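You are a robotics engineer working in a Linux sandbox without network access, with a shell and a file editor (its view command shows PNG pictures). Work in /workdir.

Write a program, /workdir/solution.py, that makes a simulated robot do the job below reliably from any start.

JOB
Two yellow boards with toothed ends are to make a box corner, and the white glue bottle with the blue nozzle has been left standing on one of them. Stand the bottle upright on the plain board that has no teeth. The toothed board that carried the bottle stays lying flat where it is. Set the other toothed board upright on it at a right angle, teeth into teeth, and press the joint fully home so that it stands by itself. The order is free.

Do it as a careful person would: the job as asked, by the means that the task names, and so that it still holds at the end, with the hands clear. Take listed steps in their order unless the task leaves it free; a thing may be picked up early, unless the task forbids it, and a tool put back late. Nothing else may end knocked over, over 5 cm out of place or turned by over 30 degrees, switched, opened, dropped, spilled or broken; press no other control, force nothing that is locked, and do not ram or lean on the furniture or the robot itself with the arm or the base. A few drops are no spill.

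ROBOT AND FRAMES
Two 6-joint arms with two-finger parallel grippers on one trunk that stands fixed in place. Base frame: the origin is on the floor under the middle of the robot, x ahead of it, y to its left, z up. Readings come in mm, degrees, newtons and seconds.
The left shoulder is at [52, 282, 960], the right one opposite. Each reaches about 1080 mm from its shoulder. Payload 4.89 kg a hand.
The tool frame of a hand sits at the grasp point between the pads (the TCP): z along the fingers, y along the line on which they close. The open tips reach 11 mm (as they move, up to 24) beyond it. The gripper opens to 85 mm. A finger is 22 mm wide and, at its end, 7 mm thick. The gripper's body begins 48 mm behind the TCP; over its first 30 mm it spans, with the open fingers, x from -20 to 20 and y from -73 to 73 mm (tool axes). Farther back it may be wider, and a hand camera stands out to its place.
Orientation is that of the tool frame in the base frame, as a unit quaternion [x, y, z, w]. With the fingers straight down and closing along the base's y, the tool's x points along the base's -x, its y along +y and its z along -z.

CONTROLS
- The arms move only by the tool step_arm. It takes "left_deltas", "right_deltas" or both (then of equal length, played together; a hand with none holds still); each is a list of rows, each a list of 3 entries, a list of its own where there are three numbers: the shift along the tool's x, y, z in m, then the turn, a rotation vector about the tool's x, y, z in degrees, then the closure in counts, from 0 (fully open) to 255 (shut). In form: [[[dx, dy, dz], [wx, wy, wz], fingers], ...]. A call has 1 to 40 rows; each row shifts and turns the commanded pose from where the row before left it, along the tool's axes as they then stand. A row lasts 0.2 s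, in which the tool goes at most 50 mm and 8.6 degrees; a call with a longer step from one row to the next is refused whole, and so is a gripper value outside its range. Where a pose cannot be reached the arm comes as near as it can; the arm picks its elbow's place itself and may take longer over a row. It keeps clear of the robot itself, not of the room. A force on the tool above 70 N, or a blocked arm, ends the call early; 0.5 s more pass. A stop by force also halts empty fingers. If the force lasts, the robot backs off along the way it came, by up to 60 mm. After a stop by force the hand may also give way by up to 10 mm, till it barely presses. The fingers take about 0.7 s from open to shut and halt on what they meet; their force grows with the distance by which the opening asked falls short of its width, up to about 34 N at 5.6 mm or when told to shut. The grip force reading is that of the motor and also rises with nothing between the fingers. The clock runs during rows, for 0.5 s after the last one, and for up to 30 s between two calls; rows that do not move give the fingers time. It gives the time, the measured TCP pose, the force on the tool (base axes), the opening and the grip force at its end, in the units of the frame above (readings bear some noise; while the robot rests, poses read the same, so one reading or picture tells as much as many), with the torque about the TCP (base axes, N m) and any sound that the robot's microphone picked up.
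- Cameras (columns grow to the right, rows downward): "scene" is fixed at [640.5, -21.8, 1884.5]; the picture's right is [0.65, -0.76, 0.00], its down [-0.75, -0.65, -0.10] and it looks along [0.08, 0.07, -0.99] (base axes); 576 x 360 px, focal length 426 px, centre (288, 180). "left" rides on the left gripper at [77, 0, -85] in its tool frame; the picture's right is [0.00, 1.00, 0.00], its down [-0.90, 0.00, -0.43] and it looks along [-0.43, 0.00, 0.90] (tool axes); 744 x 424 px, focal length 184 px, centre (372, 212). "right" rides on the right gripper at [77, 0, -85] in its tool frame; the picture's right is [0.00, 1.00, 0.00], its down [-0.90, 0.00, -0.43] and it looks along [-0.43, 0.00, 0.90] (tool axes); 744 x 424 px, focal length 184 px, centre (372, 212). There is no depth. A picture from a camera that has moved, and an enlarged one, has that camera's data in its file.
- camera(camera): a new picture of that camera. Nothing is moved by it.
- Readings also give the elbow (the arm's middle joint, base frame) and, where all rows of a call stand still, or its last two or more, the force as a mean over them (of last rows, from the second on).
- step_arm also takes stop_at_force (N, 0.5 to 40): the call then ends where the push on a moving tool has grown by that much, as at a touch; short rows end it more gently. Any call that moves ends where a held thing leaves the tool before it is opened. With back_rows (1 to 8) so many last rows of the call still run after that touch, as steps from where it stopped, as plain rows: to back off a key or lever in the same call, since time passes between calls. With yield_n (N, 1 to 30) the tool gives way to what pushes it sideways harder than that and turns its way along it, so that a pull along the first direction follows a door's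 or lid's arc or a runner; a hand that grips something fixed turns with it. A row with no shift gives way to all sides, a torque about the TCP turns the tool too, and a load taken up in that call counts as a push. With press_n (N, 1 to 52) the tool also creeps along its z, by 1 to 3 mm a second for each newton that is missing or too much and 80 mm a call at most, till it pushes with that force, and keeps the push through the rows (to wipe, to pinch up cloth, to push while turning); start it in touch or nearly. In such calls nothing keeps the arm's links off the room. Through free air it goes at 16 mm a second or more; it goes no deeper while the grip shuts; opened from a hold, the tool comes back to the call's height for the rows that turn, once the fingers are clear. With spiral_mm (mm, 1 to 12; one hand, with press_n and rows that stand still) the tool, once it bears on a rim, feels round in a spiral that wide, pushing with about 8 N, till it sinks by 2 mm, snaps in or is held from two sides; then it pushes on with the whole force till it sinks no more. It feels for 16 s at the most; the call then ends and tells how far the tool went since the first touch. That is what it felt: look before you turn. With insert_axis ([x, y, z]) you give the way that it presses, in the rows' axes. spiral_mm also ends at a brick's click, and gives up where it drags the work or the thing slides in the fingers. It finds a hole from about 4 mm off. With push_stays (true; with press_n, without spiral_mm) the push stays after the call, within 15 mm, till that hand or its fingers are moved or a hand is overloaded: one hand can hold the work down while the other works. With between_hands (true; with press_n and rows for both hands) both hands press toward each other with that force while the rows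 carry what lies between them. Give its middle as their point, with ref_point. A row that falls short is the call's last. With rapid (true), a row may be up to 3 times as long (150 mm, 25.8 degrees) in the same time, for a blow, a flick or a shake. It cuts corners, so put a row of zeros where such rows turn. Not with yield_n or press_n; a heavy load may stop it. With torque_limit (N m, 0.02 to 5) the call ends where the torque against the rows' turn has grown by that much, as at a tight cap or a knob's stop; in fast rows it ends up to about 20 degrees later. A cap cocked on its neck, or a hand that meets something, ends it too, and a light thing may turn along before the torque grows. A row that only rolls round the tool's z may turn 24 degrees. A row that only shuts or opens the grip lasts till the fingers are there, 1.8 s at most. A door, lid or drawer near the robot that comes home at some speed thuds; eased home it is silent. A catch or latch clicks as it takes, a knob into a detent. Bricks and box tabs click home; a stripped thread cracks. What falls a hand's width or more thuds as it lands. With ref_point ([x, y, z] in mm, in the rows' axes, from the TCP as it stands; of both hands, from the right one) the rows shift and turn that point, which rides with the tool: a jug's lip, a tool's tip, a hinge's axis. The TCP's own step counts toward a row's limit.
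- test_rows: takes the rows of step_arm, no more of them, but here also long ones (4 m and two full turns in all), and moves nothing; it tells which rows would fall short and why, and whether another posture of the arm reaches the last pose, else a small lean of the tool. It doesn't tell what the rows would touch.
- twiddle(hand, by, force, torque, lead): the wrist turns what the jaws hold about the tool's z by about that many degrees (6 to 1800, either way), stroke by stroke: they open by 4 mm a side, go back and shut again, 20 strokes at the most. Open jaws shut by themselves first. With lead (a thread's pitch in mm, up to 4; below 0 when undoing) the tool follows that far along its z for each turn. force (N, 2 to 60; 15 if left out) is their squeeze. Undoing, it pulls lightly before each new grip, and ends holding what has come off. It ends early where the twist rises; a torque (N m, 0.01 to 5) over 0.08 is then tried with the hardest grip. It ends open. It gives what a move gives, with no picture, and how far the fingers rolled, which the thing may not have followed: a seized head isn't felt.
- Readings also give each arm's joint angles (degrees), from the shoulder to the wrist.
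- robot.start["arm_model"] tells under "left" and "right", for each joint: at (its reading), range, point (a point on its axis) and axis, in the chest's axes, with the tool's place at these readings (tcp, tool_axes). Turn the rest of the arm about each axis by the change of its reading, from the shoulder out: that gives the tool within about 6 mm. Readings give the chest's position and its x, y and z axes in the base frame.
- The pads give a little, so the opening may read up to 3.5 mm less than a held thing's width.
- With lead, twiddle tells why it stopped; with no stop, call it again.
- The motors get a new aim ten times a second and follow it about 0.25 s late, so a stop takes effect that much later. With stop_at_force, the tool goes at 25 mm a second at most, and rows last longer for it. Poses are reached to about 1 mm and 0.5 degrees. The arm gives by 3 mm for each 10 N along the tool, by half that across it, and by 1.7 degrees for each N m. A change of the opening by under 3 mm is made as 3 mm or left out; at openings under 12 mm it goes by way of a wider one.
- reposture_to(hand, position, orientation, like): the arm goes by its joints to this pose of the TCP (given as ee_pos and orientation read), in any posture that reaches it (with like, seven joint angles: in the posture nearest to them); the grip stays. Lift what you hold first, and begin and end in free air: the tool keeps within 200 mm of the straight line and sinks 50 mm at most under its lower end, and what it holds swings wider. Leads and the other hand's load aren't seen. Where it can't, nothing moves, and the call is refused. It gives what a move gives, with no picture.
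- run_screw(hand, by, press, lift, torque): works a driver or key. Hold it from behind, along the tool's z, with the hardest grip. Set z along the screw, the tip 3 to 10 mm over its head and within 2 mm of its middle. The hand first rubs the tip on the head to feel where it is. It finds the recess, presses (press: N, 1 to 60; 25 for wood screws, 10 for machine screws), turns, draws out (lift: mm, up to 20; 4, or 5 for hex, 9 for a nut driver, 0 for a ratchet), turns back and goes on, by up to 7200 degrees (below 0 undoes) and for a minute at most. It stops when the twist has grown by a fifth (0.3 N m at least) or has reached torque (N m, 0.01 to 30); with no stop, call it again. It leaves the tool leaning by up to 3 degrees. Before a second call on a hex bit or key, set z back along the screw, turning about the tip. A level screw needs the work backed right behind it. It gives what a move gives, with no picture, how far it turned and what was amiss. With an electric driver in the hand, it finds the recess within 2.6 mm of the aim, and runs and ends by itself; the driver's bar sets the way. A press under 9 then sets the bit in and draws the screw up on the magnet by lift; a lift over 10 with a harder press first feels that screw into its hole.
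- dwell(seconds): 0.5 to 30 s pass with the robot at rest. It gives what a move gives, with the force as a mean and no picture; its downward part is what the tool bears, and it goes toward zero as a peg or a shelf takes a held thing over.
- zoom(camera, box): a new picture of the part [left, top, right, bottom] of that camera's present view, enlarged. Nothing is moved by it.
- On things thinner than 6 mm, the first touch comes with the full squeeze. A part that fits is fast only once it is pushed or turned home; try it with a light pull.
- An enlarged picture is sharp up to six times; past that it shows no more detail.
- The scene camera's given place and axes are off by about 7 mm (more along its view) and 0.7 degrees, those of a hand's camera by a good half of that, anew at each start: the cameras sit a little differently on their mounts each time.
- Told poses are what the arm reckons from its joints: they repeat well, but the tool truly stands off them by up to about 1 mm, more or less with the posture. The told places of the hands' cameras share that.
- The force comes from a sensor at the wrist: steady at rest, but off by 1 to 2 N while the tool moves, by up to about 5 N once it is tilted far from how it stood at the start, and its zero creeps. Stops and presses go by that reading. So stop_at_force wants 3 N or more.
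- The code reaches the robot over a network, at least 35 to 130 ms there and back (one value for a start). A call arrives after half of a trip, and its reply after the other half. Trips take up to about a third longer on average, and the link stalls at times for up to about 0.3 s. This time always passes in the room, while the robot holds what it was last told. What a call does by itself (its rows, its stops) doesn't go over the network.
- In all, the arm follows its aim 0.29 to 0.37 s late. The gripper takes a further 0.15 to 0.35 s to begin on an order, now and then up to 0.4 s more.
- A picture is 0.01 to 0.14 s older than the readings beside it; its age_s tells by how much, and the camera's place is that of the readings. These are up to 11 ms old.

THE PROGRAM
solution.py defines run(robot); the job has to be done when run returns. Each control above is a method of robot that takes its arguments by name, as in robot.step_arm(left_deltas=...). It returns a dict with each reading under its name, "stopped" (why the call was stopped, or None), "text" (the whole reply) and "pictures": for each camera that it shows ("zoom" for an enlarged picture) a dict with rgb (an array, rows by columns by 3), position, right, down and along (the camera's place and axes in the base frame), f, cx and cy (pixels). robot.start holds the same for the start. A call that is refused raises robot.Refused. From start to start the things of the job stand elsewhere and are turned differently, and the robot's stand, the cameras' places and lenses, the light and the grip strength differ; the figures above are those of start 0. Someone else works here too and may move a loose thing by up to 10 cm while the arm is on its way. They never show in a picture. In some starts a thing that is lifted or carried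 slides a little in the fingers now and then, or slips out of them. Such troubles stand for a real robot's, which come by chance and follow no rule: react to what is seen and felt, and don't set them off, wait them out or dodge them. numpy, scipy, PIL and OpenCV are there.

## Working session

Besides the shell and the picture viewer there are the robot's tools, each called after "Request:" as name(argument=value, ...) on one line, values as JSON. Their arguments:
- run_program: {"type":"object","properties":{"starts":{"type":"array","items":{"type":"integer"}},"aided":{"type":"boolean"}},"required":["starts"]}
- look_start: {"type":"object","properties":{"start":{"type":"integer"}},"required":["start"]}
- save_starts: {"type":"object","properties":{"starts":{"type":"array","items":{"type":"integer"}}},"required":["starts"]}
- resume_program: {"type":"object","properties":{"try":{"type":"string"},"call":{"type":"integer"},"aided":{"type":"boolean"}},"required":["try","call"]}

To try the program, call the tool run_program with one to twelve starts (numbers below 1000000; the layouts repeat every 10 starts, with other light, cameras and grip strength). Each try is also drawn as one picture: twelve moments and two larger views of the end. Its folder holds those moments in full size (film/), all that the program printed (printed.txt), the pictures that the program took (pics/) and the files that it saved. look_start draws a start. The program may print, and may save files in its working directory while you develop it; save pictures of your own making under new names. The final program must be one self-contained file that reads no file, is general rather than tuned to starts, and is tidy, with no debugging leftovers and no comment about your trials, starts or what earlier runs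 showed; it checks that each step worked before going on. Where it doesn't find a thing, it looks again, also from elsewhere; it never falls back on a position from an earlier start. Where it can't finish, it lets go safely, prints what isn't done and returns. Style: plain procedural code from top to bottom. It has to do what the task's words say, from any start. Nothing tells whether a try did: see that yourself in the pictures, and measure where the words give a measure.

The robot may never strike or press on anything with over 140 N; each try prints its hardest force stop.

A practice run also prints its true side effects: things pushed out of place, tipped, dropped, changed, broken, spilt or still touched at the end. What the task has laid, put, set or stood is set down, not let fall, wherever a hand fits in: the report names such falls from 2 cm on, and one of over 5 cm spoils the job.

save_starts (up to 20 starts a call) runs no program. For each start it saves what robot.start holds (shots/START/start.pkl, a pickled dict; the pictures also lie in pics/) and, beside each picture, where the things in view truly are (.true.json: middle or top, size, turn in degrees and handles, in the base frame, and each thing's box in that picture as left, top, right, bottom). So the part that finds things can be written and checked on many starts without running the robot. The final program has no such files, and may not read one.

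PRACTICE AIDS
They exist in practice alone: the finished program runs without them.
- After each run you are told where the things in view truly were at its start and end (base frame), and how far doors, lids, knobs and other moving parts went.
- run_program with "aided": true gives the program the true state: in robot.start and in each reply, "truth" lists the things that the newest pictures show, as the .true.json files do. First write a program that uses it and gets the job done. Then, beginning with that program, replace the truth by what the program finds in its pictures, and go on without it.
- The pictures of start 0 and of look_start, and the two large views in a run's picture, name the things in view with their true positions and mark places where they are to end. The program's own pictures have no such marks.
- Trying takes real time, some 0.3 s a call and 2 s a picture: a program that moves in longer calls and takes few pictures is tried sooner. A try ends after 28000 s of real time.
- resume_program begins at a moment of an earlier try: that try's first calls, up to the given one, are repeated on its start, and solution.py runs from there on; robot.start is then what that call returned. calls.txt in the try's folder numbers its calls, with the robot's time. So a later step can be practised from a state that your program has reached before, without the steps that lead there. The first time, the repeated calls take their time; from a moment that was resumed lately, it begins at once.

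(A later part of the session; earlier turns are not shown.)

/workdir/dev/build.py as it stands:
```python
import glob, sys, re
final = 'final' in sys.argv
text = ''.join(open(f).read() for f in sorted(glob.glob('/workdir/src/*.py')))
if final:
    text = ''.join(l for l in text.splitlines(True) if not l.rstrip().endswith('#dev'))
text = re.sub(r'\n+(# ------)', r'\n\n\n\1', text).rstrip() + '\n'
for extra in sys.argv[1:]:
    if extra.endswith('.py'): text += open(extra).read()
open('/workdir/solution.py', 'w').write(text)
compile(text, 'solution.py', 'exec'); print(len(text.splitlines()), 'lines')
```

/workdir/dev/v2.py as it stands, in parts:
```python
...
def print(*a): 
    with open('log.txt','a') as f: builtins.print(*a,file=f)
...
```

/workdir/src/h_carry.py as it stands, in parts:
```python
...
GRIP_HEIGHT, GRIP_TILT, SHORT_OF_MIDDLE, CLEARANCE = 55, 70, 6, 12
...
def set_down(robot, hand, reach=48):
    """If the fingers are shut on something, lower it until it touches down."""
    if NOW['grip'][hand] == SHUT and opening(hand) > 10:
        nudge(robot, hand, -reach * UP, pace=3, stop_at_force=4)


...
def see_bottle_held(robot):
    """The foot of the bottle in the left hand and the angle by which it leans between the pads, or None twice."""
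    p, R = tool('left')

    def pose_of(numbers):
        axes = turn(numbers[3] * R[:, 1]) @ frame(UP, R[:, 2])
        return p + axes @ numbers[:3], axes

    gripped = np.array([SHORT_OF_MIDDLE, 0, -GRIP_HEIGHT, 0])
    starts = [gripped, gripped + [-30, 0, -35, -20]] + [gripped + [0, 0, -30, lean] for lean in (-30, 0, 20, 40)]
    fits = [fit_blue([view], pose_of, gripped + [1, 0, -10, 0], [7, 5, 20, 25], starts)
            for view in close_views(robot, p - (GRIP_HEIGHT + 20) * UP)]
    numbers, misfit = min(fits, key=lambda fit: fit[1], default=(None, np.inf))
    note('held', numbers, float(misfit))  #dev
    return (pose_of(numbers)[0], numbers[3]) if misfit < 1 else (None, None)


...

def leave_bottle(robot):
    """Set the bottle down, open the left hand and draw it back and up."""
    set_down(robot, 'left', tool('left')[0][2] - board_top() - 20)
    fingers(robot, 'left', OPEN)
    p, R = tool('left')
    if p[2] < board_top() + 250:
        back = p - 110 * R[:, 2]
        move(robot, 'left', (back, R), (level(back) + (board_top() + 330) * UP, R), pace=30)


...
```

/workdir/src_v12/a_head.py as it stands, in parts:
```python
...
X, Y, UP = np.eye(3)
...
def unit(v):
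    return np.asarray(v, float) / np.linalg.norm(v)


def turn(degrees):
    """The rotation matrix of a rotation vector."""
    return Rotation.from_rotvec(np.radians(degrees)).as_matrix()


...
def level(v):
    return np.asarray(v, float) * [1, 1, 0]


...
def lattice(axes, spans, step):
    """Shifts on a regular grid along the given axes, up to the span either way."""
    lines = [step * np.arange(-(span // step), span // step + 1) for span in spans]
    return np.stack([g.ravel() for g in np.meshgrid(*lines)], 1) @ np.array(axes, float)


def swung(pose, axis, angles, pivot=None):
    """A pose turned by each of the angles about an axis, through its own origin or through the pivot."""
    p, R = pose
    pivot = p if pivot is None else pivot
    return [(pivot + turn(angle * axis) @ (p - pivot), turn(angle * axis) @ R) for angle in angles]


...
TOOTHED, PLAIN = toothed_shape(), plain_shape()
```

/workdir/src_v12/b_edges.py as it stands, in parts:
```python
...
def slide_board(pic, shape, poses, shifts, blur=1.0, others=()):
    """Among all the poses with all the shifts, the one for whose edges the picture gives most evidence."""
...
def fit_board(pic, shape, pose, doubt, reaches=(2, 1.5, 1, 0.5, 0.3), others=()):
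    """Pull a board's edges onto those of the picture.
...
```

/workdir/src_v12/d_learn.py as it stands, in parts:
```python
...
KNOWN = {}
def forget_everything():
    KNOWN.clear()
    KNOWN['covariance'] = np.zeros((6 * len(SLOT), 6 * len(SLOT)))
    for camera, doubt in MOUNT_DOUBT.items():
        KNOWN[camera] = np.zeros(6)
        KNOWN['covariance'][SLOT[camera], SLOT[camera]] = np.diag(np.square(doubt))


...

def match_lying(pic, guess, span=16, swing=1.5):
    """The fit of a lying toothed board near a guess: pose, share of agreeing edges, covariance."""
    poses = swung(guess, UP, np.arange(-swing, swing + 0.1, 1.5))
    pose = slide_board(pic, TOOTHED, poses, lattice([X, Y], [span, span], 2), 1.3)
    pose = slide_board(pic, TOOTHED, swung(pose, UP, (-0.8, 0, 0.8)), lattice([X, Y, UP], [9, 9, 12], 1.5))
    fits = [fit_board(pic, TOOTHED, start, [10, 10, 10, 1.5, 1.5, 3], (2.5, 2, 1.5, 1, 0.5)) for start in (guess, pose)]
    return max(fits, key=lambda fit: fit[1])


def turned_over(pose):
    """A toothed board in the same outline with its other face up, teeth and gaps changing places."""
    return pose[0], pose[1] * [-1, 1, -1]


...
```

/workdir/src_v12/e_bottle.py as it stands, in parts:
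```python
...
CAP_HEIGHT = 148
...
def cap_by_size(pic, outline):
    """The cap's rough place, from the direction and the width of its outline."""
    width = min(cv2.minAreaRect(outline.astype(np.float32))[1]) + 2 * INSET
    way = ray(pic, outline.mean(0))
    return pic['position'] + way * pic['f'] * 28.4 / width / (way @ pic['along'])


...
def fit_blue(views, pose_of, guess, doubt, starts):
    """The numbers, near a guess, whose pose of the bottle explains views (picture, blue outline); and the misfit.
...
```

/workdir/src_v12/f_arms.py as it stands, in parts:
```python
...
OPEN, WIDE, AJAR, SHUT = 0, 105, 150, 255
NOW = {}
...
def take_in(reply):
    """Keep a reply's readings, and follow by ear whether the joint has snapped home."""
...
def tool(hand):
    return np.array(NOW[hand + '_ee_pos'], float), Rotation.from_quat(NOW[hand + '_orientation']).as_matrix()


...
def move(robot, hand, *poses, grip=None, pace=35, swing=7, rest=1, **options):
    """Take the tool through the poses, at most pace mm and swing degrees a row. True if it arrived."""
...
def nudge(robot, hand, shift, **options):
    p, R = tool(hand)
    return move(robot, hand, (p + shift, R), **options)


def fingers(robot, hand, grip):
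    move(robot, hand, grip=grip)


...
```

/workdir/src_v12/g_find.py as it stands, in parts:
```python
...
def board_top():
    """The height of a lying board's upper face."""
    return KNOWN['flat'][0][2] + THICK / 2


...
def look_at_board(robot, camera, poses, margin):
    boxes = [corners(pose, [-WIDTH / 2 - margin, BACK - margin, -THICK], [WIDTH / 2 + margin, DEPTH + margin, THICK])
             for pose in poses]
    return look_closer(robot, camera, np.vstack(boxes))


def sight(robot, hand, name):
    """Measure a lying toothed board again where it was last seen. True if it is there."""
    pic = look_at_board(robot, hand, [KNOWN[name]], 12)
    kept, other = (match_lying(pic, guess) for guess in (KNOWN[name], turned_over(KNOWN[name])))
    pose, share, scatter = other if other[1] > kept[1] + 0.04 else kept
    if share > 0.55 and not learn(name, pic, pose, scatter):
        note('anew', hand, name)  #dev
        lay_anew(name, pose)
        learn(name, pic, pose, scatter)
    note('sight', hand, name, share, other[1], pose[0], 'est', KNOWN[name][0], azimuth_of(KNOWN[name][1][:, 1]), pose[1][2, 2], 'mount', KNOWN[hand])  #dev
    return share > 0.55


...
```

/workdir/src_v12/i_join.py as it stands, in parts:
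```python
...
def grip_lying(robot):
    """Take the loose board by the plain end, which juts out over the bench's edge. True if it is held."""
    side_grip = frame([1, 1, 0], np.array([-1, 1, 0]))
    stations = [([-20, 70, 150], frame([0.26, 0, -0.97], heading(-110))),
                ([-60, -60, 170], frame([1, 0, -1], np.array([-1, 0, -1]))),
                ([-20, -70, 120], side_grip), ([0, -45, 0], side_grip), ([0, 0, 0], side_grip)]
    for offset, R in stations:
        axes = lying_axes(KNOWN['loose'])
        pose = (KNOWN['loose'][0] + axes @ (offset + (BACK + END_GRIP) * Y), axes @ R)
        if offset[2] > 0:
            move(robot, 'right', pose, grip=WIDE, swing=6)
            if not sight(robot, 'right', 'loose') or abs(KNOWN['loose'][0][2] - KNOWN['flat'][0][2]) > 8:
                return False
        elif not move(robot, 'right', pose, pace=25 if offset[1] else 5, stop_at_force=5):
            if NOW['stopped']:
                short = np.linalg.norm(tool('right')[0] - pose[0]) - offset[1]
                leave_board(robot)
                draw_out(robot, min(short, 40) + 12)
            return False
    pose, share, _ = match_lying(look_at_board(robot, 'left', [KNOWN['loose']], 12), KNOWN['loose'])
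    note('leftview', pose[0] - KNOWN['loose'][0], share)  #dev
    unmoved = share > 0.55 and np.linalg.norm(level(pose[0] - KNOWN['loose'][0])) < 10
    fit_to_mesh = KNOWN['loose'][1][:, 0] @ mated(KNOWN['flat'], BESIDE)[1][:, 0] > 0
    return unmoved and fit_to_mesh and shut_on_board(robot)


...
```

```bash
cd /workdir && python3 - <<'EOF'
def sub(p, old, new):
    s=open(p).read(); assert s.count(old)==1,(p,old); open(p,'w').write(s.replace(old,new))
sub('src/h_carry.py', """    gripped = np.array([SHORT_OF_MIDDLE, 0, -GRIP_HEIGHT, 0])
    starts = [gripped, gripped + [-30, 0, -35, -20]] + [gripped + [0, 0, -30, lean] for lean in (-30, 0, 20, 40)]
    fits = [fit_blue([view], pose_of, gripped + [1, 0, -10, 0], [7, 5, 20, 25], starts)
            for view in close_views(robot, p - (GRIP_HEIGHT + 20) * UP)]
""", """    gripped, fits = np.array([SHORT_OF_MIDDLE, 0, -GRIP_HEIGHT, 0]), []
    for view in close_views(robot, p - (GRIP_HEIGHT + 20) * UP):
        cap = cap_by_size(*view) - p
        starts = [[*cap @ pose_of([0, 0, 0, lean])[1] - CAP_HEIGHT * UP, lean] for lean in range(-30, 31, 15)]
        fits.append(fit_blue([view], pose_of, gripped + [1, 0, -10, 0], [7, 5, 20, 25], [gripped, *starts]))
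""")
sub('src/h_carry.py', '''def leave_bottle(robot):
    """Set the bottle down, open the left hand and draw it back and up."""
    set_down(robot, 'left', tool('left')[0][2] - board_top() - 20)
    fingers(robot, 'left', OPEN)
    p, R = tool('left')
    if p[2] < board_top() + 250:
        back = p - 110 * R[:, 2]
        move(robot, 'left', (back, R), (level(back) + (board_top() + 330) * UP, R), pace=30)
''', '''def come_free(robot):
    """Draw the open left hand back level till the bottle stays behind, so that the palm can't lift it by its cap."""
    ahead = unit(level(tool('left')[1][:, 2]))
    for _ in range(3):
        nudge(robot, 'left', -45 * ahead, pace=10)
        p = tool('left')[0]
        if all((cap_by_size(*view) - p) @ ahead > -10 for view in close_views(robot, p - 100 * UP)):
            return
        nudge(robot, 'left', -25 * UP, pace=3, stop_at_force=4)


def leave_bottle(robot):
    """Set the bottle down, open the left hand and draw it back and up."""
    set_down(robot, 'left', tool('left')[0][2] - board_top() - 20)
    fingers(robot, 'left', OPEN)
    p, R = tool('left')
    if p[2] < board_top() + 250:
        if R[2, 2] > -0.8:
            come_free(robot)
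        back = tool('left')[0] - 70 * R[:, 2]
        move(robot, 'left', (back, R), (level(back) + (board_top() + 330) * UP, R), pace=30)
''')
sub('src/d_learn.py', '''def match_lying(pic, guess, span=16, swing=1.5):
    """The fit of a lying toothed board near a guess: pose, share of agreeing edges, covariance."""
    poses = swung(guess, UP, np.arange(-swing, swing + 0.1, 1.5))
    pose = slide_board(pic, TOOTHED, poses, lattice([X, Y], [span, span], 2), 1.3)
    pose = slide_board(pic, TOOTHED, swung(pose, UP, (-0.8, 0, 0.8)), lattice([X, Y, UP], [9, 9, 12], 1.5))
    fits = [fit_board(pic, TOOTHED, start, [10, 10, 10, 1.5, 1.5, 3], (2.5, 2, 1.5, 1, 0.5)) for start in (guess, pose)]
''', '''def match_lying(pic, guess, span=16, swing=1.5, rise=10):
    """The fit of a lying toothed board near a guess: pose, share of agreeing edges, covariance.

    span, swing and rise: how far it may be shifted, turned and off in height.
    """
    poses, doubt = swung(guess, UP, np.arange(-swing, swing + 0.1, 1.5)), [10, 10, rise, 1.5, 1.5, 3]
    pose = slide_board(pic, TOOTHED, poses, lattice([X, Y], [span, span], 2), 1.3)
    pose = slide_board(pic, TOOTHED, swung(pose, UP, (-0.8, 0, 0.8)), lattice([X, Y, UP], [9, 9, 1.2 * rise], 1.5))
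    fits = [fit_board(pic, TOOTHED, start, doubt, (2.5, 2, 1.5, 1, 0.5)) for start in (guess, pose)]
''')
sub('src/g_find.py', '''def sight(robot, hand, name):
    """Measure a lying toothed board again where it was last seen. True if it is there."""
    pic = look_at_board(robot, hand, [KNOWN[name]], 12)
    kept, other = (match_lying(pic, guess) for guess in (KNOWN[name], turned_over(KNOWN[name])))
    pose, share, scatter = other if other[1] > kept[1] + 0.04 else kept
''', '''def sight(robot, hand, name, teeth_in_view=True):
    """Measure a lying toothed board again where it was last seen. True if it is there.

    Its outline alone tells neither its height nor which face is up, so without the teeth these are kept.
    """
    pic = look_at_board(robot, hand, [KNOWN[name]], 12)
    kept = match_lying(pic, KNOWN[name], rise=10 if teeth_in_view else 2)
    other = match_lying(pic, turned_over(KNOWN[name])) if teeth_in_view else kept
    pose, share, scatter = other if other[1] > kept[1] + 0.04 else kept
''')
sub('src/i_join.py', '''            if not sight(robot, 'right', 'loose') or abs(KNOWN['loose'][0][2] - KNOWN['flat'][0][2]) > 8:
                return False
''', '''            seen = sight(robot, 'right', 'loose', teeth_in_view=False)
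            if not seen or abs(KNOWN['loose'][0][2] - KNOWN['flat'][0][2]) > 8:
                return False
''')
EOF
cat > dev/x3.py <<'EOF'

def begin2(robot):
    NOW.clear()
    NOW.update(snapped=False, grip={'left': SHUT, 'right': OPEN}, lens={})
    take_in(robot.start)
    forget_everything()
    KNOWN['flat'] = (np.array([696.8, -155.4, 879.5]), turn(180 * UP))
    KNOWN['left'] = np.array([4.65, -2.04, 7.41, -0.35, 0.39, -0.19])
_cv = close_views
def close_views(robot, foot):
    views = _cv(robot, foot)
    p, R = tool('left')
    print('caps ahead', [round(float((cap_by_size(*v) - p) @ unit(level(R[:, 2]))), 1) for v in views], 'F', NOW['left_ft_force'], np.round(p))
    return views
HOOK = False
def run(robot):
    begin2(robot)
    if HOOK:
        set_down(robot, 'left', 90)
        fingers(robot, 'left', OPEN)
        nudge(robot, 'left', -25 * tool('left')[1][:, 2], pace=30)
        close_views(robot, tool('left')[0] - 100 * UP)
    leave_bottle(robot)
EOF
python3 dev/build.py dev/x3.py
```

```text
1419 lines
```

Request:
resume_program(try="061_start62051", call=78)

```text
start 62051: the program ran to its end; ended at 87 s after 5 calls; force stops 0; side effects: none; picture: runs/064_start62051/film.png
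truly, at the start (base frame, mm): glue bottle middle [710.0, -20.0, 976.0], turned -90.0 degrees; uncut blank middle [798.0, 259.0, 879.0], turned 178.0 degrees; yellow pine side board middle [697.0, -60.0, 879.0], turned -90.0 degrees
truly, at the end (base frame, mm): glue bottle middle [786.0, 227.0, 976.0], turned -77.0 degrees; uncut blank middle [798.0, 259.0, 879.0], turned 178.0 degrees; yellow pine side board middle [697.0, -60.0, 879.0], turned -90.0 degrees; yellow pine end board middle [865.0, -283.0, 879.0], turned 90.0 degrees
caps ahead [21.2] F [-1.2, 1.3, 2.6] [782. 243. 991.]
```

```bash
cd /workdir && sed -i 's/^HOOK = False/HOOK = True/' dev/x3.py && python3 dev/build.py dev/x3.py
```

```text
1419 lines
```

Request:
resume_program(try="061_start62051", call=78)

```text
start 62051: the program ran to its end; ended at 93 s after 11 calls; force stops 0; side effects: none; picture: runs/065_start62051/film.png
truly, at the start (base frame, mm): glue bottle middle [710.0, -20.0, 976.0], turned -90.0 degrees; uncut blank middle [798.0, 259.0, 879.0], turned 178.0 degrees; yellow pine side board middle [697.0, -60.0, 879.0], turned -90.0 degrees
truly, at the end (base frame, mm): glue bottle middle [772.0, 291.0, 976.0], turned -77.0 degrees; uncut blank middle [798.0, 259.0, 879.0], turned 178.0 degrees; yellow pine side board middle [697.0, -60.0, 879.0], turned -90.0 degrees; yellow pine end board middle [865.0, -283.0, 879.0], turned 90.0 degrees
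caps ahead [-26.8] F [-1.5, 0.8, 0.4] [ 787.  221. 1002.]
caps ahead [-25.8] F [-0.8, 1.1, 0.3] [ 777.  265. 1001.]
caps ahead [21.8] F [-1.5, 1.0, 2.9] [767. 309. 990.]
```

```bash
cd /workdir && python3 dev/build.py
```

```text
1396 lines
```

Request:
run_program(starts=[62051,62042,91532,91535,244,247,7316,402,411,91539,62041,1274])

```text
start 62051: the program ran to its end; ended at 147 s after 116 calls; force stops 0; side effects: none; picture: runs/066_start62051/film.png
truly, at the start (base frame, mm): glue bottle middle [710.0, -20.0, 976.0], turned -90.0 degrees; uncut blank middle [798.0, 259.0, 879.0], turned 178.0 degrees; yellow pine side board middle [697.0, -60.0, 879.0], turned -90.0 degrees
truly, at the end (base frame, mm): glue bottle middle [798.0, 253.0, 976.0], turned -74.0 degrees; uncut blank middle [798.0, 259.0, 879.0], turned 178.0 degrees; yellow pine side board middle [697.0, -60.0, 879.0], turned -90.0 degrees; yellow pine end board middle [697.0, -153.0, 973.0], turned -90.0 degrees

start 62042: the program ran to its end; ended at 201 s after 154 calls; force stops 0; side effects: none; picture: runs/066_start62042/film.png
truly, at the start (base frame, mm): glue bottle middle [760.0, 30.0, 976.0], turned -90.0 degrees; uncut blank middle [809.0, 482.0, 879.0], turned -72.0 degrees; yellow pine side board middle [747.0, -10.0, 879.0], turned -90.0 degrees
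truly, at the end (base frame, mm): glue bottle middle [812.0, 482.0, 976.0], turned -66.0 degrees; uncut blank middle [809.0, 482.0, 879.0], turned -72.0 degrees; yellow pine side board middle [748.0, -10.0, 879.0], turned -90.0 degrees; yellow pine end board middle [748.0, -103.0, 973.0], turned -90.0 degrees

start 91532: the program ran to its end; ended at 195 s after 148 calls; force stops 0; side effects: none; picture: runs/066_start91532/film.png
truly, at the start (base frame, mm): glue bottle middle [760.0, 30.0, 976.0], turned -90.0 degrees; uncut blank middle [809.0, 482.0, 879.0], turned -72.0 degrees; yellow pine side board middle [747.0, -10.0, 879.0], turned -90.0 degrees
truly, at the end (base frame, mm): glue bottle middle [811.0, 485.0, 976.0], turned -60.0 degrees; uncut blank middle [809.0, 482.0, 879.0], turned -72.0 degrees; yellow pine side board middle [747.0, -10.0, 879.0], turned -90.0 degrees; yellow pine end board middle [748.0, -103.0, 973.0], turned -90.0 degrees

start 91535: the program ran to its end; ended at 147 s after 121 calls; force stops 0; side effects: none; picture: runs/066_start91535/film.png
truly, at the start (base frame, mm): glue bottle middle [710.0, -20.0, 976.0], turned -90.0 degrees; uncut blank middle [745.0, 256.0, 879.0], turned 89.0 degrees; yellow pine side board middle [697.0, -60.0, 879.0], turned -90.0 degrees
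truly, at the end (base frame, mm): glue bottle middle [741.0, 251.0, 976.0], turned -74.0 degrees; uncut blank middle [745.0, 256.0, 879.0], turned 89.0 degrees; yellow pine side board middle [697.0, -60.0, 879.0], turned -90.0 degrees; yellow pine end board middle [698.0, -154.0, 973.0], turned -90.0 degrees

start 244: the program ran to its end; ended at 180 s after 149 calls; force stops 0; side effects: none; picture: runs/066_start244/film.png
truly, at the start (base frame, mm): glue bottle middle [660.0, -20.0, 976.0], turned -90.0 degrees; uncut blank middle [744.0, 406.0, 879.0], turned -59.0 degrees; yellow pine side board middle [647.0, -60.0, 879.0], turned -90.0 degrees; yellow pine end board middle [815.0, -283.0, 879.0], turned 90.0 degrees
truly, at the end (base frame, mm): glue bottle middle [745.0, 412.0, 976.0], turned -62.0 degrees; uncut blank middle [744.0, 406.0, 879.0], turned -60.0 degrees; yellow pine side board middle [647.0, -60.0, 879.0], turned -90.0 degrees; yellow pine end board middle [647.0, -153.0, 973.0], turned -90.0 degrees

start 247: the program ran to its end; ended at 150 s after 120 calls; force stops 0; side effects: none; picture: runs/066_start247/film.png
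truly, at the start (base frame, mm): glue bottle middle [710.0, 30.0, 976.0], turned -90.0 degrees; uncut blank middle [854.0, 377.0, 879.0], turned 51.0 degrees; yellow pine side board middle [697.0, -10.0, 879.0], turned -90.0 degrees
truly, at the end (base frame, mm): glue bottle middle [856.0, 375.0, 976.0], turned -65.0 degrees; uncut blank middle [854.0, 377.0, 879.0], turned 51.0 degrees; yellow pine side board middle [697.0, -10.0, 879.0], turned -90.0 degrees; yellow pine end board middle [697.0, -103.0, 973.0], turned -90.0 degrees

start 7316: the program ran to its end; ended at 150 s after 117 calls; force stops 0; side effects: none; picture: runs/066_start7316/film.png
truly, at the start (base frame, mm): glue bottle middle [760.0, 80.0, 976.0], turned -90.0 degrees; uncut blank middle [863.0, 329.0, 879.0], turned 109.0 degrees; yellow pine side board middle [747.0, 40.0, 879.0], turned -90.0 degrees
truly, at the end (base frame, mm): glue bottle middle [864.0, 330.0, 976.0], turned -64.0 degrees; uncut blank middle [863.0, 329.0, 879.0], turned 109.0 degrees; yellow pine side board middle [748.0, 40.0, 879.0], turned -90.0 degrees; yellow pine end board middle [748.0, -53.0, 973.0], turned -90.0 degrees

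start 402: the program ran to its end; ended at 230 s after 176 calls; force stops 0; side effects: none; picture: runs/066_start402/film.png
truly, at the start (base frame, mm): glue bottle middle [760.0, 30.0, 976.0], turned -90.0 degrees; uncut blank middle [809.0, 482.0, 879.0], turned -72.0 degrees; yellow pine side board middle [747.0, -10.0, 879.0], turned -90.0 degrees
truly, at the end (base frame, mm): glue bottle middle [810.0, 485.0, 976.0], turned -62.0 degrees; uncut blank middle [809.0, 482.0, 879.0], turned -72.0 degrees; yellow pine side board middle [748.0, -8.0, 879.0], turned -90.0 degrees; yellow pine end board middle [748.0, -101.0, 973.0], turned -90.0 degrees

start 411: the program ran to its end; ended at 151 s after 120 calls; force stops 0; side effects: none; picture: runs/066_start411/film.png
truly, at the start (base frame, mm): glue bottle middle [710.0, -20.0, 976.0], turned -90.0 degrees; uncut blank middle [798.0, 259.0, 879.0], turned 178.0 degrees; yellow pine side board middle [697.0, -60.0, 879.0], turned -90.0 degrees; yellow pine end board middle [865.0, -283.0, 879.0], turned 90.0 degrees
truly, at the end (base frame, mm): glue bottle middle [797.0, 260.0, 976.0], turned -74.0 degrees; uncut blank middle [798.0, 259.0, 879.0], turned 178.0 degrees; yellow pine side board middle [697.0, -60.0, 879.0], turned -90.0 degrees; yellow pine end board middle [697.0, -153.0, 973.0], turned -90.0 degrees

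start 91539: the program ran to its end; ended at 144 s after 114 calls; force stops 0; side effects: none; picture: runs/066_start91539/film.png
truly, at the start (base frame, mm): glue bottle middle [710.0, 30.0, 976.0], turned -90.0 degrees; uncut blank middle [761.0, 308.0, 879.0], turned -148.0 degrees; yellow pine side board middle [697.0, -10.0, 879.0], turned -90.0 degrees
truly, at the end (base frame, mm): glue bottle middle [758.0, 313.0, 976.0], turned -70.0 degrees; uncut blank middle [761.0, 308.0, 879.0], turned -148.0 degrees; yellow pine side board middle [698.0, -10.0, 879.0], turned -90.0 degrees; yellow pine end board middle [698.0, -103.0, 973.0], turned -90.0 degrees

start 62041: the program ran to its end; ended at 162 s after 126 calls; force stops 0; side effects: none; picture: runs/066_start62041/film.png
truly, at the start (base frame, mm): glue bottle middle [710.0, -20.0, 976.0], turned -90.0 degrees; uncut blank middle [798.0, 259.0, 879.0], turned 178.0 degrees; yellow pine side board middle [697.0, -60.0, 879.0], turned -90.0 degrees
truly, at the end (base frame, mm): glue bottle middle [792.0, 268.0, 976.0], turned -74.0 degrees; uncut blank middle [798.0, 259.0, 879.0], turned 178.0 degrees; yellow pine side board middle [698.0, -60.0, 879.0], turned -90.0 degrees; yellow pine end board middle [698.0, -153.0, 973.0], turned -90.0 degrees

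start 1274: the program ran to its end; ended at 203 s after 162 calls; force stops 0; side effects: none; picture: runs/066_start1274/film.png
truly, at the start (base frame, mm): glue bottle middle [660.0, -20.0, 976.0], turned -90.0 degrees; uncut blank middle [744.0, 406.0, 879.0], turned -60.0 degrees; yellow pine side board middle [647.0, -60.0, 879.0], turned -90.0 degrees; yellow pine end board middle [815.0, -283.0, 879.0], turned 90.0 degrees
truly, at the end (base frame, mm): glue bottle middle [745.0, 408.0, 976.0], turned -64.0 degrees; uncut blank middle [744.0, 406.0, 879.0], turned -60.0 degrees; yellow pine side board middle [647.0, -60.0, 879.0], turned -90.0 degrees; yellow pine end board middle [647.0, -153.0, 973.0], turned -90.0 degrees
```

```bash
cd /workdir && python3 dev/scan2.py 066; for d in runs/066_*; do echo $d $(grep -c anew $d/log.txt) $(grep ' held ' $d/log.txt | awk '{gsub(/[\[\],]/,""); printf "(%d,%d,%d) ", $3,$5,$6}' | sed -E 's/\([3-9],-5[3-9],-?[0-2]\) /./g'); done
```

```text
066_start244 179.5 ['116s z24:-24', '125s z21:-18', '135s z24:-24']
066_start402 229.0 survey x5
066_start91532 193.9 sight 0.67
runs/066_start1274 0 .....(10,-55,0) ..(12,-86,0) .........
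runs/066_start244 0 ........(10,-56,1) (10,-56,0) .(10,-56,0) (10,-56,0) (11,-56,0) (11,-56,0)
runs/066_start247 0 ..............
runs/066_start402 0 (10,-56,1) (10,-56,1) .(6,-62,1) (6,-61,1) (7,-62,1) (7,-92,-2) (10,-55,2) (6,-82,-3) (9,-55,3) ...........
runs/066_start411 0 .........(10,-56,1) (10,-56,0) (10,-56,0)
runs/066_start62041 0 .....(9,-62,1) (8,-62,0) (8,-68,2) (8,-68,3) (7,-68,2) (8,-68,2) (8,-68,2) (7,-68,1)
runs/066_start62042 0 ..(16,-68,0) (15,-67,0) (16,-68,0) (17,-68,0) (17,-68,1) (19,-69,1) (18,-69,1) (16,-99,1) .........
runs/066_start62051 0 ...........
runs/066_start7316 0 ..........
runs/066_start91532 0 .....(14,-85,-4) ............
runs/066_start91535 0 .......(10,-55,0) ...
runs/066_start91539 0 .......(7,-60,0) (9,-60,1) (9,-60,1) (9,-60,1)
```

Request:
run_program(starts=[23100,23101,23102,23103,23104,23105,23106,23107,23108,23109,23112,23114])

```text
start 23100: the program ran to its end; ended at 152 s after 116 calls; force stops 0; side effects: none; picture: runs/067_start23100/film.png
truly, at the start (base frame, mm): glue bottle middle [710.0, 30.0, 976.0], turned -90.0 degrees; uncut blank middle [760.0, 303.0, 879.0], turned 12.0 degrees; yellow pine side board middle [697.0, -10.0, 879.0], turned -90.0 degrees; yellow pine end board middle [865.0, -233.0, 879.0], turned 90.0 degrees
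truly, at the end (base frame, mm): glue bottle middle [758.0, 311.0, 976.0], turned -70.0 degrees; uncut blank middle [760.0, 303.0, 879.0], turned 12.0 degrees; yellow pine side board middle [698.0, -8.0, 879.0], turned -90.0 degrees; yellow pine end board middle [698.0, -101.0, 973.0], turned -90.0 degrees

start 23101: the program ran to its end; ended at 147 s after 116 calls; force stops 0; side effects: none; picture: runs/067_start23101/film.png
truly, at the start (base frame, mm): glue bottle middle [710.0, -20.0, 976.0], turned -90.0 degrees; uncut blank middle [798.0, 259.0, 879.0], turned 178.0 degrees; yellow pine side board middle [697.0, -60.0, 879.0], turned -90.0 degrees
truly, at the end (base frame, mm): glue bottle middle [796.0, 264.0, 976.0], turned -74.0 degrees; uncut blank middle [798.0, 259.0, 879.0], turned 178.0 degrees; yellow pine side board middle [698.0, -60.0, 879.0], turned -90.0 degrees; yellow pine end board middle [698.0, -153.0, 973.0], turned -90.0 degrees

start 23102: the program ran to its end; ended at 166 s after 132 calls; force stops 0; side effects: none; picture: runs/067_start23102/film.png
truly, at the start (base frame, mm): glue bottle middle [760.0, 30.0, 976.0], turned -90.0 degrees; uncut blank middle [809.0, 482.0, 879.0], turned -72.0 degrees; yellow pine side board middle [747.0, -10.0, 879.0], turned -90.0 degrees
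truly, at the end (base frame, mm): glue bottle middle [811.0, 484.0, 976.0], turned -57.0 degrees; uncut blank middle [809.0, 482.0, 879.0], turned -72.0 degrees; yellow pine side board middle [747.0, -10.0, 879.0], turned -90.0 degrees; yellow pine end board middle [747.0, -103.0, 973.0], turned -90.0 degrees

start 23103: the program ran to its end; ended at 153 s after 116 calls; force stops 0; side effects: none; picture: runs/067_start23103/film.png
truly, at the start (base frame, mm): glue bottle middle [710.0, 30.0, 976.0], turned -90.0 degrees; uncut blank middle [762.0, 277.0, 879.0], turned -152.0 degrees; yellow pine side board middle [697.0, -10.0, 879.0], turned -90.0 degrees
truly, at the end (base frame, mm): glue bottle middle [761.0, 280.0, 976.0], turned -72.0 degrees; uncut blank middle [762.0, 277.0, 879.0], turned -152.0 degrees; yellow pine side board middle [697.0, -10.0, 879.0], turned -90.0 degrees; yellow pine end board middle [697.0, -103.0, 973.0], turned -90.0 degrees

start 23104: the program ran to its end; ended at 352 s after 276 calls; force stops 0; side effects: none; picture: runs/067_start23104/film.png
truly, at the start (base frame, mm): glue bottle middle [660.0, -20.0, 976.0], turned -90.0 degrees; uncut blank middle [744.0, 406.0, 879.0], turned -60.0 degrees; yellow pine side board middle [647.0, -60.0, 879.0], turned -90.0 degrees; yellow pine end board middle [815.0, -283.0, 879.0], turned 90.0 degrees
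truly, at the end (base frame, mm): glue bottle middle [743.0, 407.0, 976.0], turned -63.0 degrees; uncut blank middle [744.0, 406.0, 879.0], turned -60.0 degrees; yellow pine side board middle [647.0, -60.0, 879.0], turned -90.0 degrees; yellow pine end board middle [647.0, -153.0, 973.0], turned -90.0 degrees

start 23105: the program ran to its end; ended at 140 s after 116 calls; force stops 0; side effects: none; picture: runs/067_start23105/film.png
truly, at the start (base frame, mm): glue bottle middle [710.0, -20.0, 976.0], turned -90.0 degrees; uncut blank middle [745.0, 256.0, 879.0], turned 89.0 degrees; yellow pine side board middle [697.0, -60.0, 879.0], turned -90.0 degrees; yellow pine end board middle [865.0, -283.0, 879.0], turned 90.0 degrees
truly, at the end (base frame, mm): glue bottle middle [743.0, 257.0, 976.0], turned -75.0 degrees; uncut blank middle [745.0, 256.0, 879.0], turned 89.0 degrees; yellow pine side board middle [697.0, -60.0, 879.0], turned -90.0 degrees; yellow pine end board middle [697.0, -153.0, 973.0], turned -90.0 degrees

start 23106: the program ran to its end; ended at 155 s after 123 calls; force stops 0; side effects: none; picture: runs/067_start23106/film.png
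truly, at the start (base frame, mm): glue bottle middle [760.0, 80.0, 976.0], turned -90.0 degrees; uncut blank middle [863.0, 329.0, 879.0], turned 109.0 degrees; yellow pine side board middle [747.0, 40.0, 879.0], turned -90.0 degrees
truly, at the end (base frame, mm): glue bottle middle [861.0, 322.0, 976.0], turned -69.0 degrees; uncut blank middle [863.0, 329.0, 879.0], turned 109.0 degrees; yellow pine side board middle [748.0, 40.0, 879.0], turned -90.0 degrees; yellow pine end board middle [748.0, -53.0, 973.0], turned -90.0 degrees

start 23107: the program ran to its end; ended at 148 s after 120 calls; force stops 0; side effects: none; picture: runs/067_start23107/film.png
truly, at the start (base frame, mm): glue bottle middle [710.0, 30.0, 976.0], turned -90.0 degrees; uncut blank middle [854.0, 377.0, 879.0], turned 51.0 degrees; yellow pine side board middle [697.0, -10.0, 879.0], turned -90.0 degrees; yellow pine end board middle [865.0, -233.0, 879.0], turned 90.0 degrees
truly, at the end (base frame, mm): glue bottle middle [852.0, 377.0, 976.0], turned -68.0 degrees; uncut blank middle [854.0, 377.0, 879.0], turned 51.0 degrees; yellow pine side board middle [698.0, -10.0, 879.0], turned -90.0 degrees; yellow pine end board middle [698.0, -103.0, 973.0], turned -90.0 degrees

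start 23108: the program ran to its end; ended at 155 s after 124 calls; force stops 0; side effects: none; picture: runs/067_start23108/film.png
truly, at the start (base frame, mm): glue bottle middle [760.0, 80.0, 976.0], turned -90.0 degrees; uncut blank middle [822.0, 318.0, 879.0], turned 52.0 degrees; yellow pine side board middle [747.0, 40.0, 879.0], turned -90.0 degrees
truly, at the end (base frame, mm): glue bottle middle [823.0, 318.0, 976.0], turned -65.0 degrees; uncut blank middle [822.0, 318.0, 879.0], turned 52.0 degrees; yellow pine side board middle [747.0, 40.0, 879.0], turned -90.0 degrees; yellow pine end board middle [747.0, -53.0, 973.0], turned -90.0 degrees

start 23109: the program ran to its end; ended at 155 s after 116 calls; force stops 0; side effects: none; picture: runs/067_start23109/film.png
truly, at the start (base frame, mm): glue bottle middle [710.0, 30.0, 976.0], turned -90.0 degrees; uncut blank middle [761.0, 308.0, 879.0], turned -148.0 degrees; yellow pine side board middle [697.0, -10.0, 879.0], turned -90.0 degrees
truly, at the end (base frame, mm): glue bottle middle [754.0, 315.0, 976.0], turned -71.0 degrees; uncut blank middle [761.0, 308.0, 879.0], turned -148.0 degrees; yellow pine side board middle [698.0, -9.0, 879.0], turned -90.0 degrees; yellow pine end board middle [698.0, -103.0, 973.0], turned -90.0 degrees

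start 23112: the program ran to its end; ended at 169 s after 132 calls; force stops 0; side effects: none; picture: runs/067_start23112/film.png
truly, at the start (base frame, mm): glue bottle middle [760.0, 30.0, 976.0], turned -90.0 degrees; uncut blank middle [809.0, 482.0, 879.0], turned -72.0 degrees; yellow pine side board middle [747.0, -10.0, 879.0], turned -90.0 degrees
truly, at the end (base frame, mm): glue bottle middle [806.0, 487.0, 976.0], turned -57.0 degrees; uncut blank middle [809.0, 482.0, 879.0], turned -72.0 degrees; yellow pine side board middle [748.0, -9.0, 879.0], turned -90.0 degrees; yellow pine end board middle [748.0, -103.0, 973.0], turned -90.0 degrees

start 23114: the program ran to its end; ended at 164 s after 122 calls; force stops 0; side effects: none; picture: runs/067_start23114/film.png
truly, at the start (base frame, mm): glue bottle middle [660.0, -20.0, 976.0], turned -90.0 degrees; uncut blank middle [744.0, 406.0, 879.0], turned -60.0 degrees; yellow pine side board middle [647.0, -60.0, 879.0], turned -90.0 degrees
truly, at the end (base frame, mm): glue bottle middle [745.0, 407.0, 976.0], turned -62.0 degrees; uncut blank middle [744.0, 406.0, 879.0], turned -60.0 degrees; yellow pine side board middle [647.0, -60.0, 879.0], turned -90.0 degrees; yellow pine end board middle [647.0, -153.0, 973.0], turned -90.0 degrees
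```

Request:
run_program(starts=[845610,845611,845612,845613,845614,845615,845616,845617,845618,845619,845622,845627])

```text
start 845610: the program ran to its end; ended at 156 s after 120 calls; force stops 0; side effects: none; picture: runs/068_start845610/film.png
truly, at the start (base frame, mm): glue bottle middle [710.0, 30.0, 976.0], turned -90.0 degrees; uncut blank middle [760.0, 303.0, 879.0], turned 12.0 degrees; yellow pine side board middle [697.0, -10.0, 879.0], turned -90.0 degrees
truly, at the end (base frame, mm): glue bottle middle [761.0, 305.0, 976.0], turned -67.0 degrees; uncut blank middle [760.0, 303.0, 879.0], turned 12.0 degrees; yellow pine side board middle [698.0, -10.0, 879.0], turned -90.0 degrees; yellow pine end board middle [699.0, -103.0, 973.0], turned -90.0 degrees

start 845611: the program ran to its end; ended at 154 s after 124 calls; force stops 0; side effects: none; picture: runs/068_start845611/film.png
truly, at the start (base frame, mm): glue bottle middle [710.0, -20.0, 976.0], turned -90.0 degrees; uncut blank middle [798.0, 259.0, 879.0], turned 178.0 degrees; yellow pine side board middle [697.0, -60.0, 879.0], turned -90.0 degrees
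truly, at the end (base frame, mm): glue bottle middle [800.0, 259.0, 976.0], turned -74.0 degrees; uncut blank middle [798.0, 259.0, 879.0], turned 178.0 degrees; yellow pine side board middle [698.0, -60.0, 879.0], turned -90.0 degrees; yellow pine end board middle [698.0, -153.0, 973.0], turned -90.0 degrees

start 845612: the program ran to its end; ended at 183 s after 140 calls; force stops 0; side effects: none; picture: runs/068_start845612/film.png
truly, at the start (base frame, mm): glue bottle middle [760.0, 30.0, 976.0], turned -90.0 degrees; uncut blank middle [809.0, 482.0, 879.0], turned -72.0 degrees; yellow pine side board middle [747.0, -10.0, 879.0], turned -90.0 degrees
truly, at the end (base frame, mm): glue bottle middle [803.0, 488.0, 976.0], turned -58.0 degrees; uncut blank middle [809.0, 482.0, 879.0], turned -72.0 degrees; yellow pine side board middle [747.0, -10.0, 879.0], turned -90.0 degrees; yellow pine end board middle [747.0, -103.0, 973.0], turned -90.0 degrees

start 845613: the program ran to its end; ended at 139 s after 112 calls; force stops 0; side effects: none; picture: runs/068_start845613/film.png
truly, at the start (base frame, mm): glue bottle middle [710.0, 30.0, 976.0], turned -90.0 degrees; uncut blank middle [762.0, 277.0, 879.0], turned -152.0 degrees; yellow pine side board middle [697.0, -10.0, 879.0], turned -90.0 degrees; yellow pine end board middle [865.0, -233.0, 879.0], turned 90.0 degrees
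truly, at the end (base frame, mm): glue bottle middle [761.0, 282.0, 976.0], turned -72.0 degrees; uncut blank middle [762.0, 277.0, 879.0], turned -152.0 degrees; yellow pine side board middle [697.0, -10.0, 879.0], turned -90.0 degrees; yellow pine end board middle [697.0, -103.0, 973.0], turned -90.0 degrees

start 845614: the program ran to its end; ended at 283 s after 201 calls; force stops 0; side effects: none; picture: runs/068_start845614/film.png
truly, at the start (base frame, mm): glue bottle middle [660.0, -20.0, 976.0], turned -90.0 degrees; uncut blank middle [744.0, 406.0, 879.0], turned -60.0 degrees; yellow pine side board middle [647.0, -60.0, 879.0], turned -90.0 degrees; yellow pine end board middle [815.0, -283.0, 879.0], turned 90.0 degrees
truly, at the end (base frame, mm): glue bottle middle [743.0, 408.0, 976.0], turned -62.0 degrees; uncut blank middle [744.0, 406.0, 879.0], turned -60.0 degrees; yellow pine side board middle [648.0, -59.0, 879.0], turned -90.0 degrees; yellow pine end board middle [647.0, -153.0, 973.0], turned -90.0 degrees

start 845615: the program ran to its end; ended at 158 s after 120 calls; force stops 0; side effects: none; picture: runs/068_start845615/film.png
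truly, at the start (base frame, mm): glue bottle middle [710.0, -20.0, 976.0], turned -90.0 degrees; uncut blank middle [745.0, 256.0, 879.0], turned 89.0 degrees; yellow pine side board middle [697.0, -60.0, 879.0], turned -90.0 degrees
truly, at the end (base frame, mm): glue bottle middle [741.0, 259.0, 976.0], turned -74.0 degrees; uncut blank middle [745.0, 256.0, 879.0], turned 89.0 degrees; yellow pine side board middle [698.0, -60.0, 879.0], turned -90.0 degrees; yellow pine end board middle [698.0, -154.0, 973.0], turned -90.0 degrees

start 845616: the program ran to its end; ended at 166 s after 130 calls; force stops 0; side effects: none; picture: runs/068_start845616/film.png
truly, at the start (base frame, mm): glue bottle middle [760.0, 80.0, 976.0], turned -90.0 degrees; uncut blank middle [863.0, 329.0, 879.0], turned 109.0 degrees; yellow pine side board middle [747.0, 40.0, 879.0], turned -90.0 degrees; yellow pine end board middle [915.0, -183.0, 879.0], turned 90.0 degrees
truly, at the end (base frame, mm): glue bottle middle [863.0, 329.0, 976.0], turned -64.0 degrees; uncut blank middle [863.0, 329.0, 879.0], turned 109.0 degrees; yellow pine side board middle [748.0, 40.0, 879.0], turned -90.0 degrees; yellow pine end board middle [748.0, -53.0, 973.0], turned -90.0 degrees

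start 845617: the program ran to its end; ended at 149 s after 118 calls; force stops 0; side effects: none; picture: runs/068_start845617/film.png
truly, at the start (base frame, mm): glue bottle middle [710.0, 30.0, 976.0], turned -90.0 degrees; uncut blank middle [854.0, 377.0, 879.0], turned 51.0 degrees; yellow pine side board middle [697.0, -10.0, 879.0], turned -90.0 degrees; yellow pine end board middle [865.0, -233.0, 879.0], turned 90.0 degrees
truly, at the end (base frame, mm): glue bottle middle [856.0, 371.0, 976.0], turned -65.0 degrees; uncut blank middle [854.0, 377.0, 879.0], turned 52.0 degrees; yellow pine side board middle [698.0, -10.0, 879.0], turned -90.0 degrees; yellow pine end board middle [698.0, -103.0, 973.0], turned -90.0 degrees

start 845618: the program ran to its end; ended at 153 s after 114 calls; force stops 0; side effects: none; picture: runs/068_start845618/film.png
truly, at the start (base frame, mm): glue bottle middle [760.0, 80.0, 976.0], turned -90.0 degrees; uncut blank middle [822.0, 318.0, 879.0], turned 52.0 degrees; yellow pine side board middle [747.0, 40.0, 879.0], turned -90.0 degrees
truly, at the end (base frame, mm): glue bottle middle [819.0, 318.0, 976.0], turned -69.0 degrees; uncut blank middle [822.0, 318.0, 879.0], turned 52.0 degrees; yellow pine side board middle [748.0, 40.0, 879.0], turned -90.0 degrees; yellow pine end board middle [748.0, -53.0, 973.0], turned -90.0 degrees

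start 845619: the program ran to its end; ended at 162 s after 122 calls; force stops 0; side effects: none; picture: runs/068_start845619/film.png
truly, at the start (base frame, mm): glue bottle middle [710.0, 30.0, 976.0], turned -90.0 degrees; uncut blank middle [761.0, 308.0, 879.0], turned -148.0 degrees; yellow pine side board middle [697.0, -10.0, 879.0], turned -90.0 degrees
truly, at the end (base frame, mm): glue bottle middle [757.0, 313.0, 976.0], turned -70.0 degrees; uncut blank middle [761.0, 308.0, 879.0], turned -148.0 degrees; yellow pine side board middle [697.0, -10.0, 879.0], turned -90.0 degrees; yellow pine end board middle [698.0, -103.0, 973.0], turned -90.0 degrees

start 845622: the program ran to its end; ended at 157 s after 124 calls; force stops 0; side effects: none; picture: runs/068_start845622/film.png
truly, at the start (base frame, mm): glue bottle middle [760.0, 30.0, 976.0], turned -90.0 degrees; uncut blank middle [809.0, 482.0, 879.0], turned -72.0 degrees; yellow pine side board middle [747.0, -10.0, 879.0], turned -90.0 degrees
truly, at the end (base frame, mm): glue bottle middle [800.0, 491.0, 976.0], turned -57.0 degrees; uncut blank middle [809.0, 482.0, 879.0], turned -72.0 degrees; yellow pine side board middle [748.0, -10.0, 879.0], turned -90.0 degrees; yellow pine end board middle [748.0, -103.0, 973.0], turned -90.0 degrees

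start 845627: the program ran to its end; ended at 162 s after 126 calls; force stops 0; side effects: none; picture: runs/068_start845627/film.png
truly, at the start (base frame, mm): glue bottle middle [710.0, 30.0, 976.0], turned -90.0 degrees; uncut blank middle [854.0, 377.0, 879.0], turned 51.0 degrees; yellow pine side board middle [697.0, -10.0, 879.0], turned -90.0 degrees; yellow pine end board middle [865.0, -233.0, 879.0], turned 90.0 degrees
truly, at the end (base frame, mm): glue bottle middle [849.0, 377.0, 976.0], turned -66.0 degrees; uncut blank middle [854.0, 377.0, 879.0], turned 51.0 degrees; yellow pine side board middle [698.0, -10.0, 879.0], turned -90.0 degrees; yellow pine end board middle [698.0, -103.0, 973.0], turned -90.0 degrees
```

```bash
cd /workdir && cat > dev/held_sum.sh <<'EOF'
for a in "$@"; do for d in runs/${a}_*; do echo ${d#runs/} anew:$(grep -c anew $d/log.txt) $(grep ' held ' $d/log.txt | awk '{gsub(/[\[\],]/,""); printf "(%d,%d,%d) ", $3,$5,$6}' | sed -E 's/\(([3-9]|1[01]),-5[3-9],-?[0-2]\) /./g'); done; done
EOF
python3 dev/scan2.py 067 068; bash dev/held_sum.sh 067 068
```

```text
067_start23104 351.8 survey x9
067_start23106 154.8 ['107s z24:-24']
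067_start23112 168.1 ['snap', 'pop', 'snap']
068_start845610 154.9 bmis 0.88
068_start845614 281.9 leftview x4; up 0.72; ['228s z25:-24']
067_start23100 anew:0 ...........
067_start23101 anew:0 ............
067_start23102 anew:0 (12,-57,2) (12,-57,2) .(12,-57,2) (12,-57,2) (13,-58,3) (13,-57,3) (13,-58,3) (14,-58,3) (13,-58,3) .(12,-57,2) (12,-58,2) .(12,-57,2) (12,-58,2)
067_start23103 anew:0 ..........
067_start23104 anew:0 ...(12,-57,2) (12,-57,2) (14,-86,-4) ...(2,-86,-1) .(9,-86,0) ..(6,-85,0) (12,-55,3) (6,-84,-1) (12,-56,3) (5,-76,0) (6,-76,0) (5,-76,0) (5,-76,0) (5,-76,0) (6,-76,0) .....
067_start23105 anew:0 ...........
067_start23106 anew:0 ..........
067_start23107 anew:0 ..(12,-69,1) (12,-69,1) (12,-69,0) (12,-69,0) (12,-69,0) (13,-70,1) (12,-70,1) (12,-69,1) (11,-70,1) (12,-70,1) (11,-70,1) (12,-70,1)
067_start23108 anew:0 ..........
067_start23109 anew:0 .(8,-66,0) (8,-66,0) (9,-66,0) (9,-67,0) (9,-66,1) (10,-67,1) (10,-66,1) (10,-67,1) (10,-67,1) (11,-67,2) (11,-66,1)
067_start23112 anew:1 .........(13,-56,2) (12,-56,1) (13,-56,1) .(13,-56,2) (12,-57,1) .
067_start23114 anew:0 ...............
068_start845610 anew:1 ...........
068_start845611 anew:0 ...........
068_start845612 anew:0 ...........(12,-57,1) .(13,-57,1) (13,-57,1) .
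068_start845613 anew:0 ..........
068_start845614 anew:1 .......(7,-60,0) (6,-60,0) .(8,-60,0) (5,-60,-1) (4,-63,-1) (4,-63,-1) (4,-63,0) (5,-63,0)
068_start845615 anew:0 .(9,-66,1) (7,-70,3) (7,-70,2) (8,-70,2) (8,-70,3) (8,-71,3) (8,-71,3) (9,-71,3) (9,-71,3) (7,-70,2) (7,-71,2)
068_start845616 anew:0 ...........
068_start845617 anew:0 .............
068_start845618 anew:0 ..........
068_start845619 anew:0 .........(12,-55,2) .
068_start845622 anew:0 ...........(13,-56,2) (12,-55,2) .(13,-56,3) (13,-56,2)
068_start845627 anew:0 .............
```

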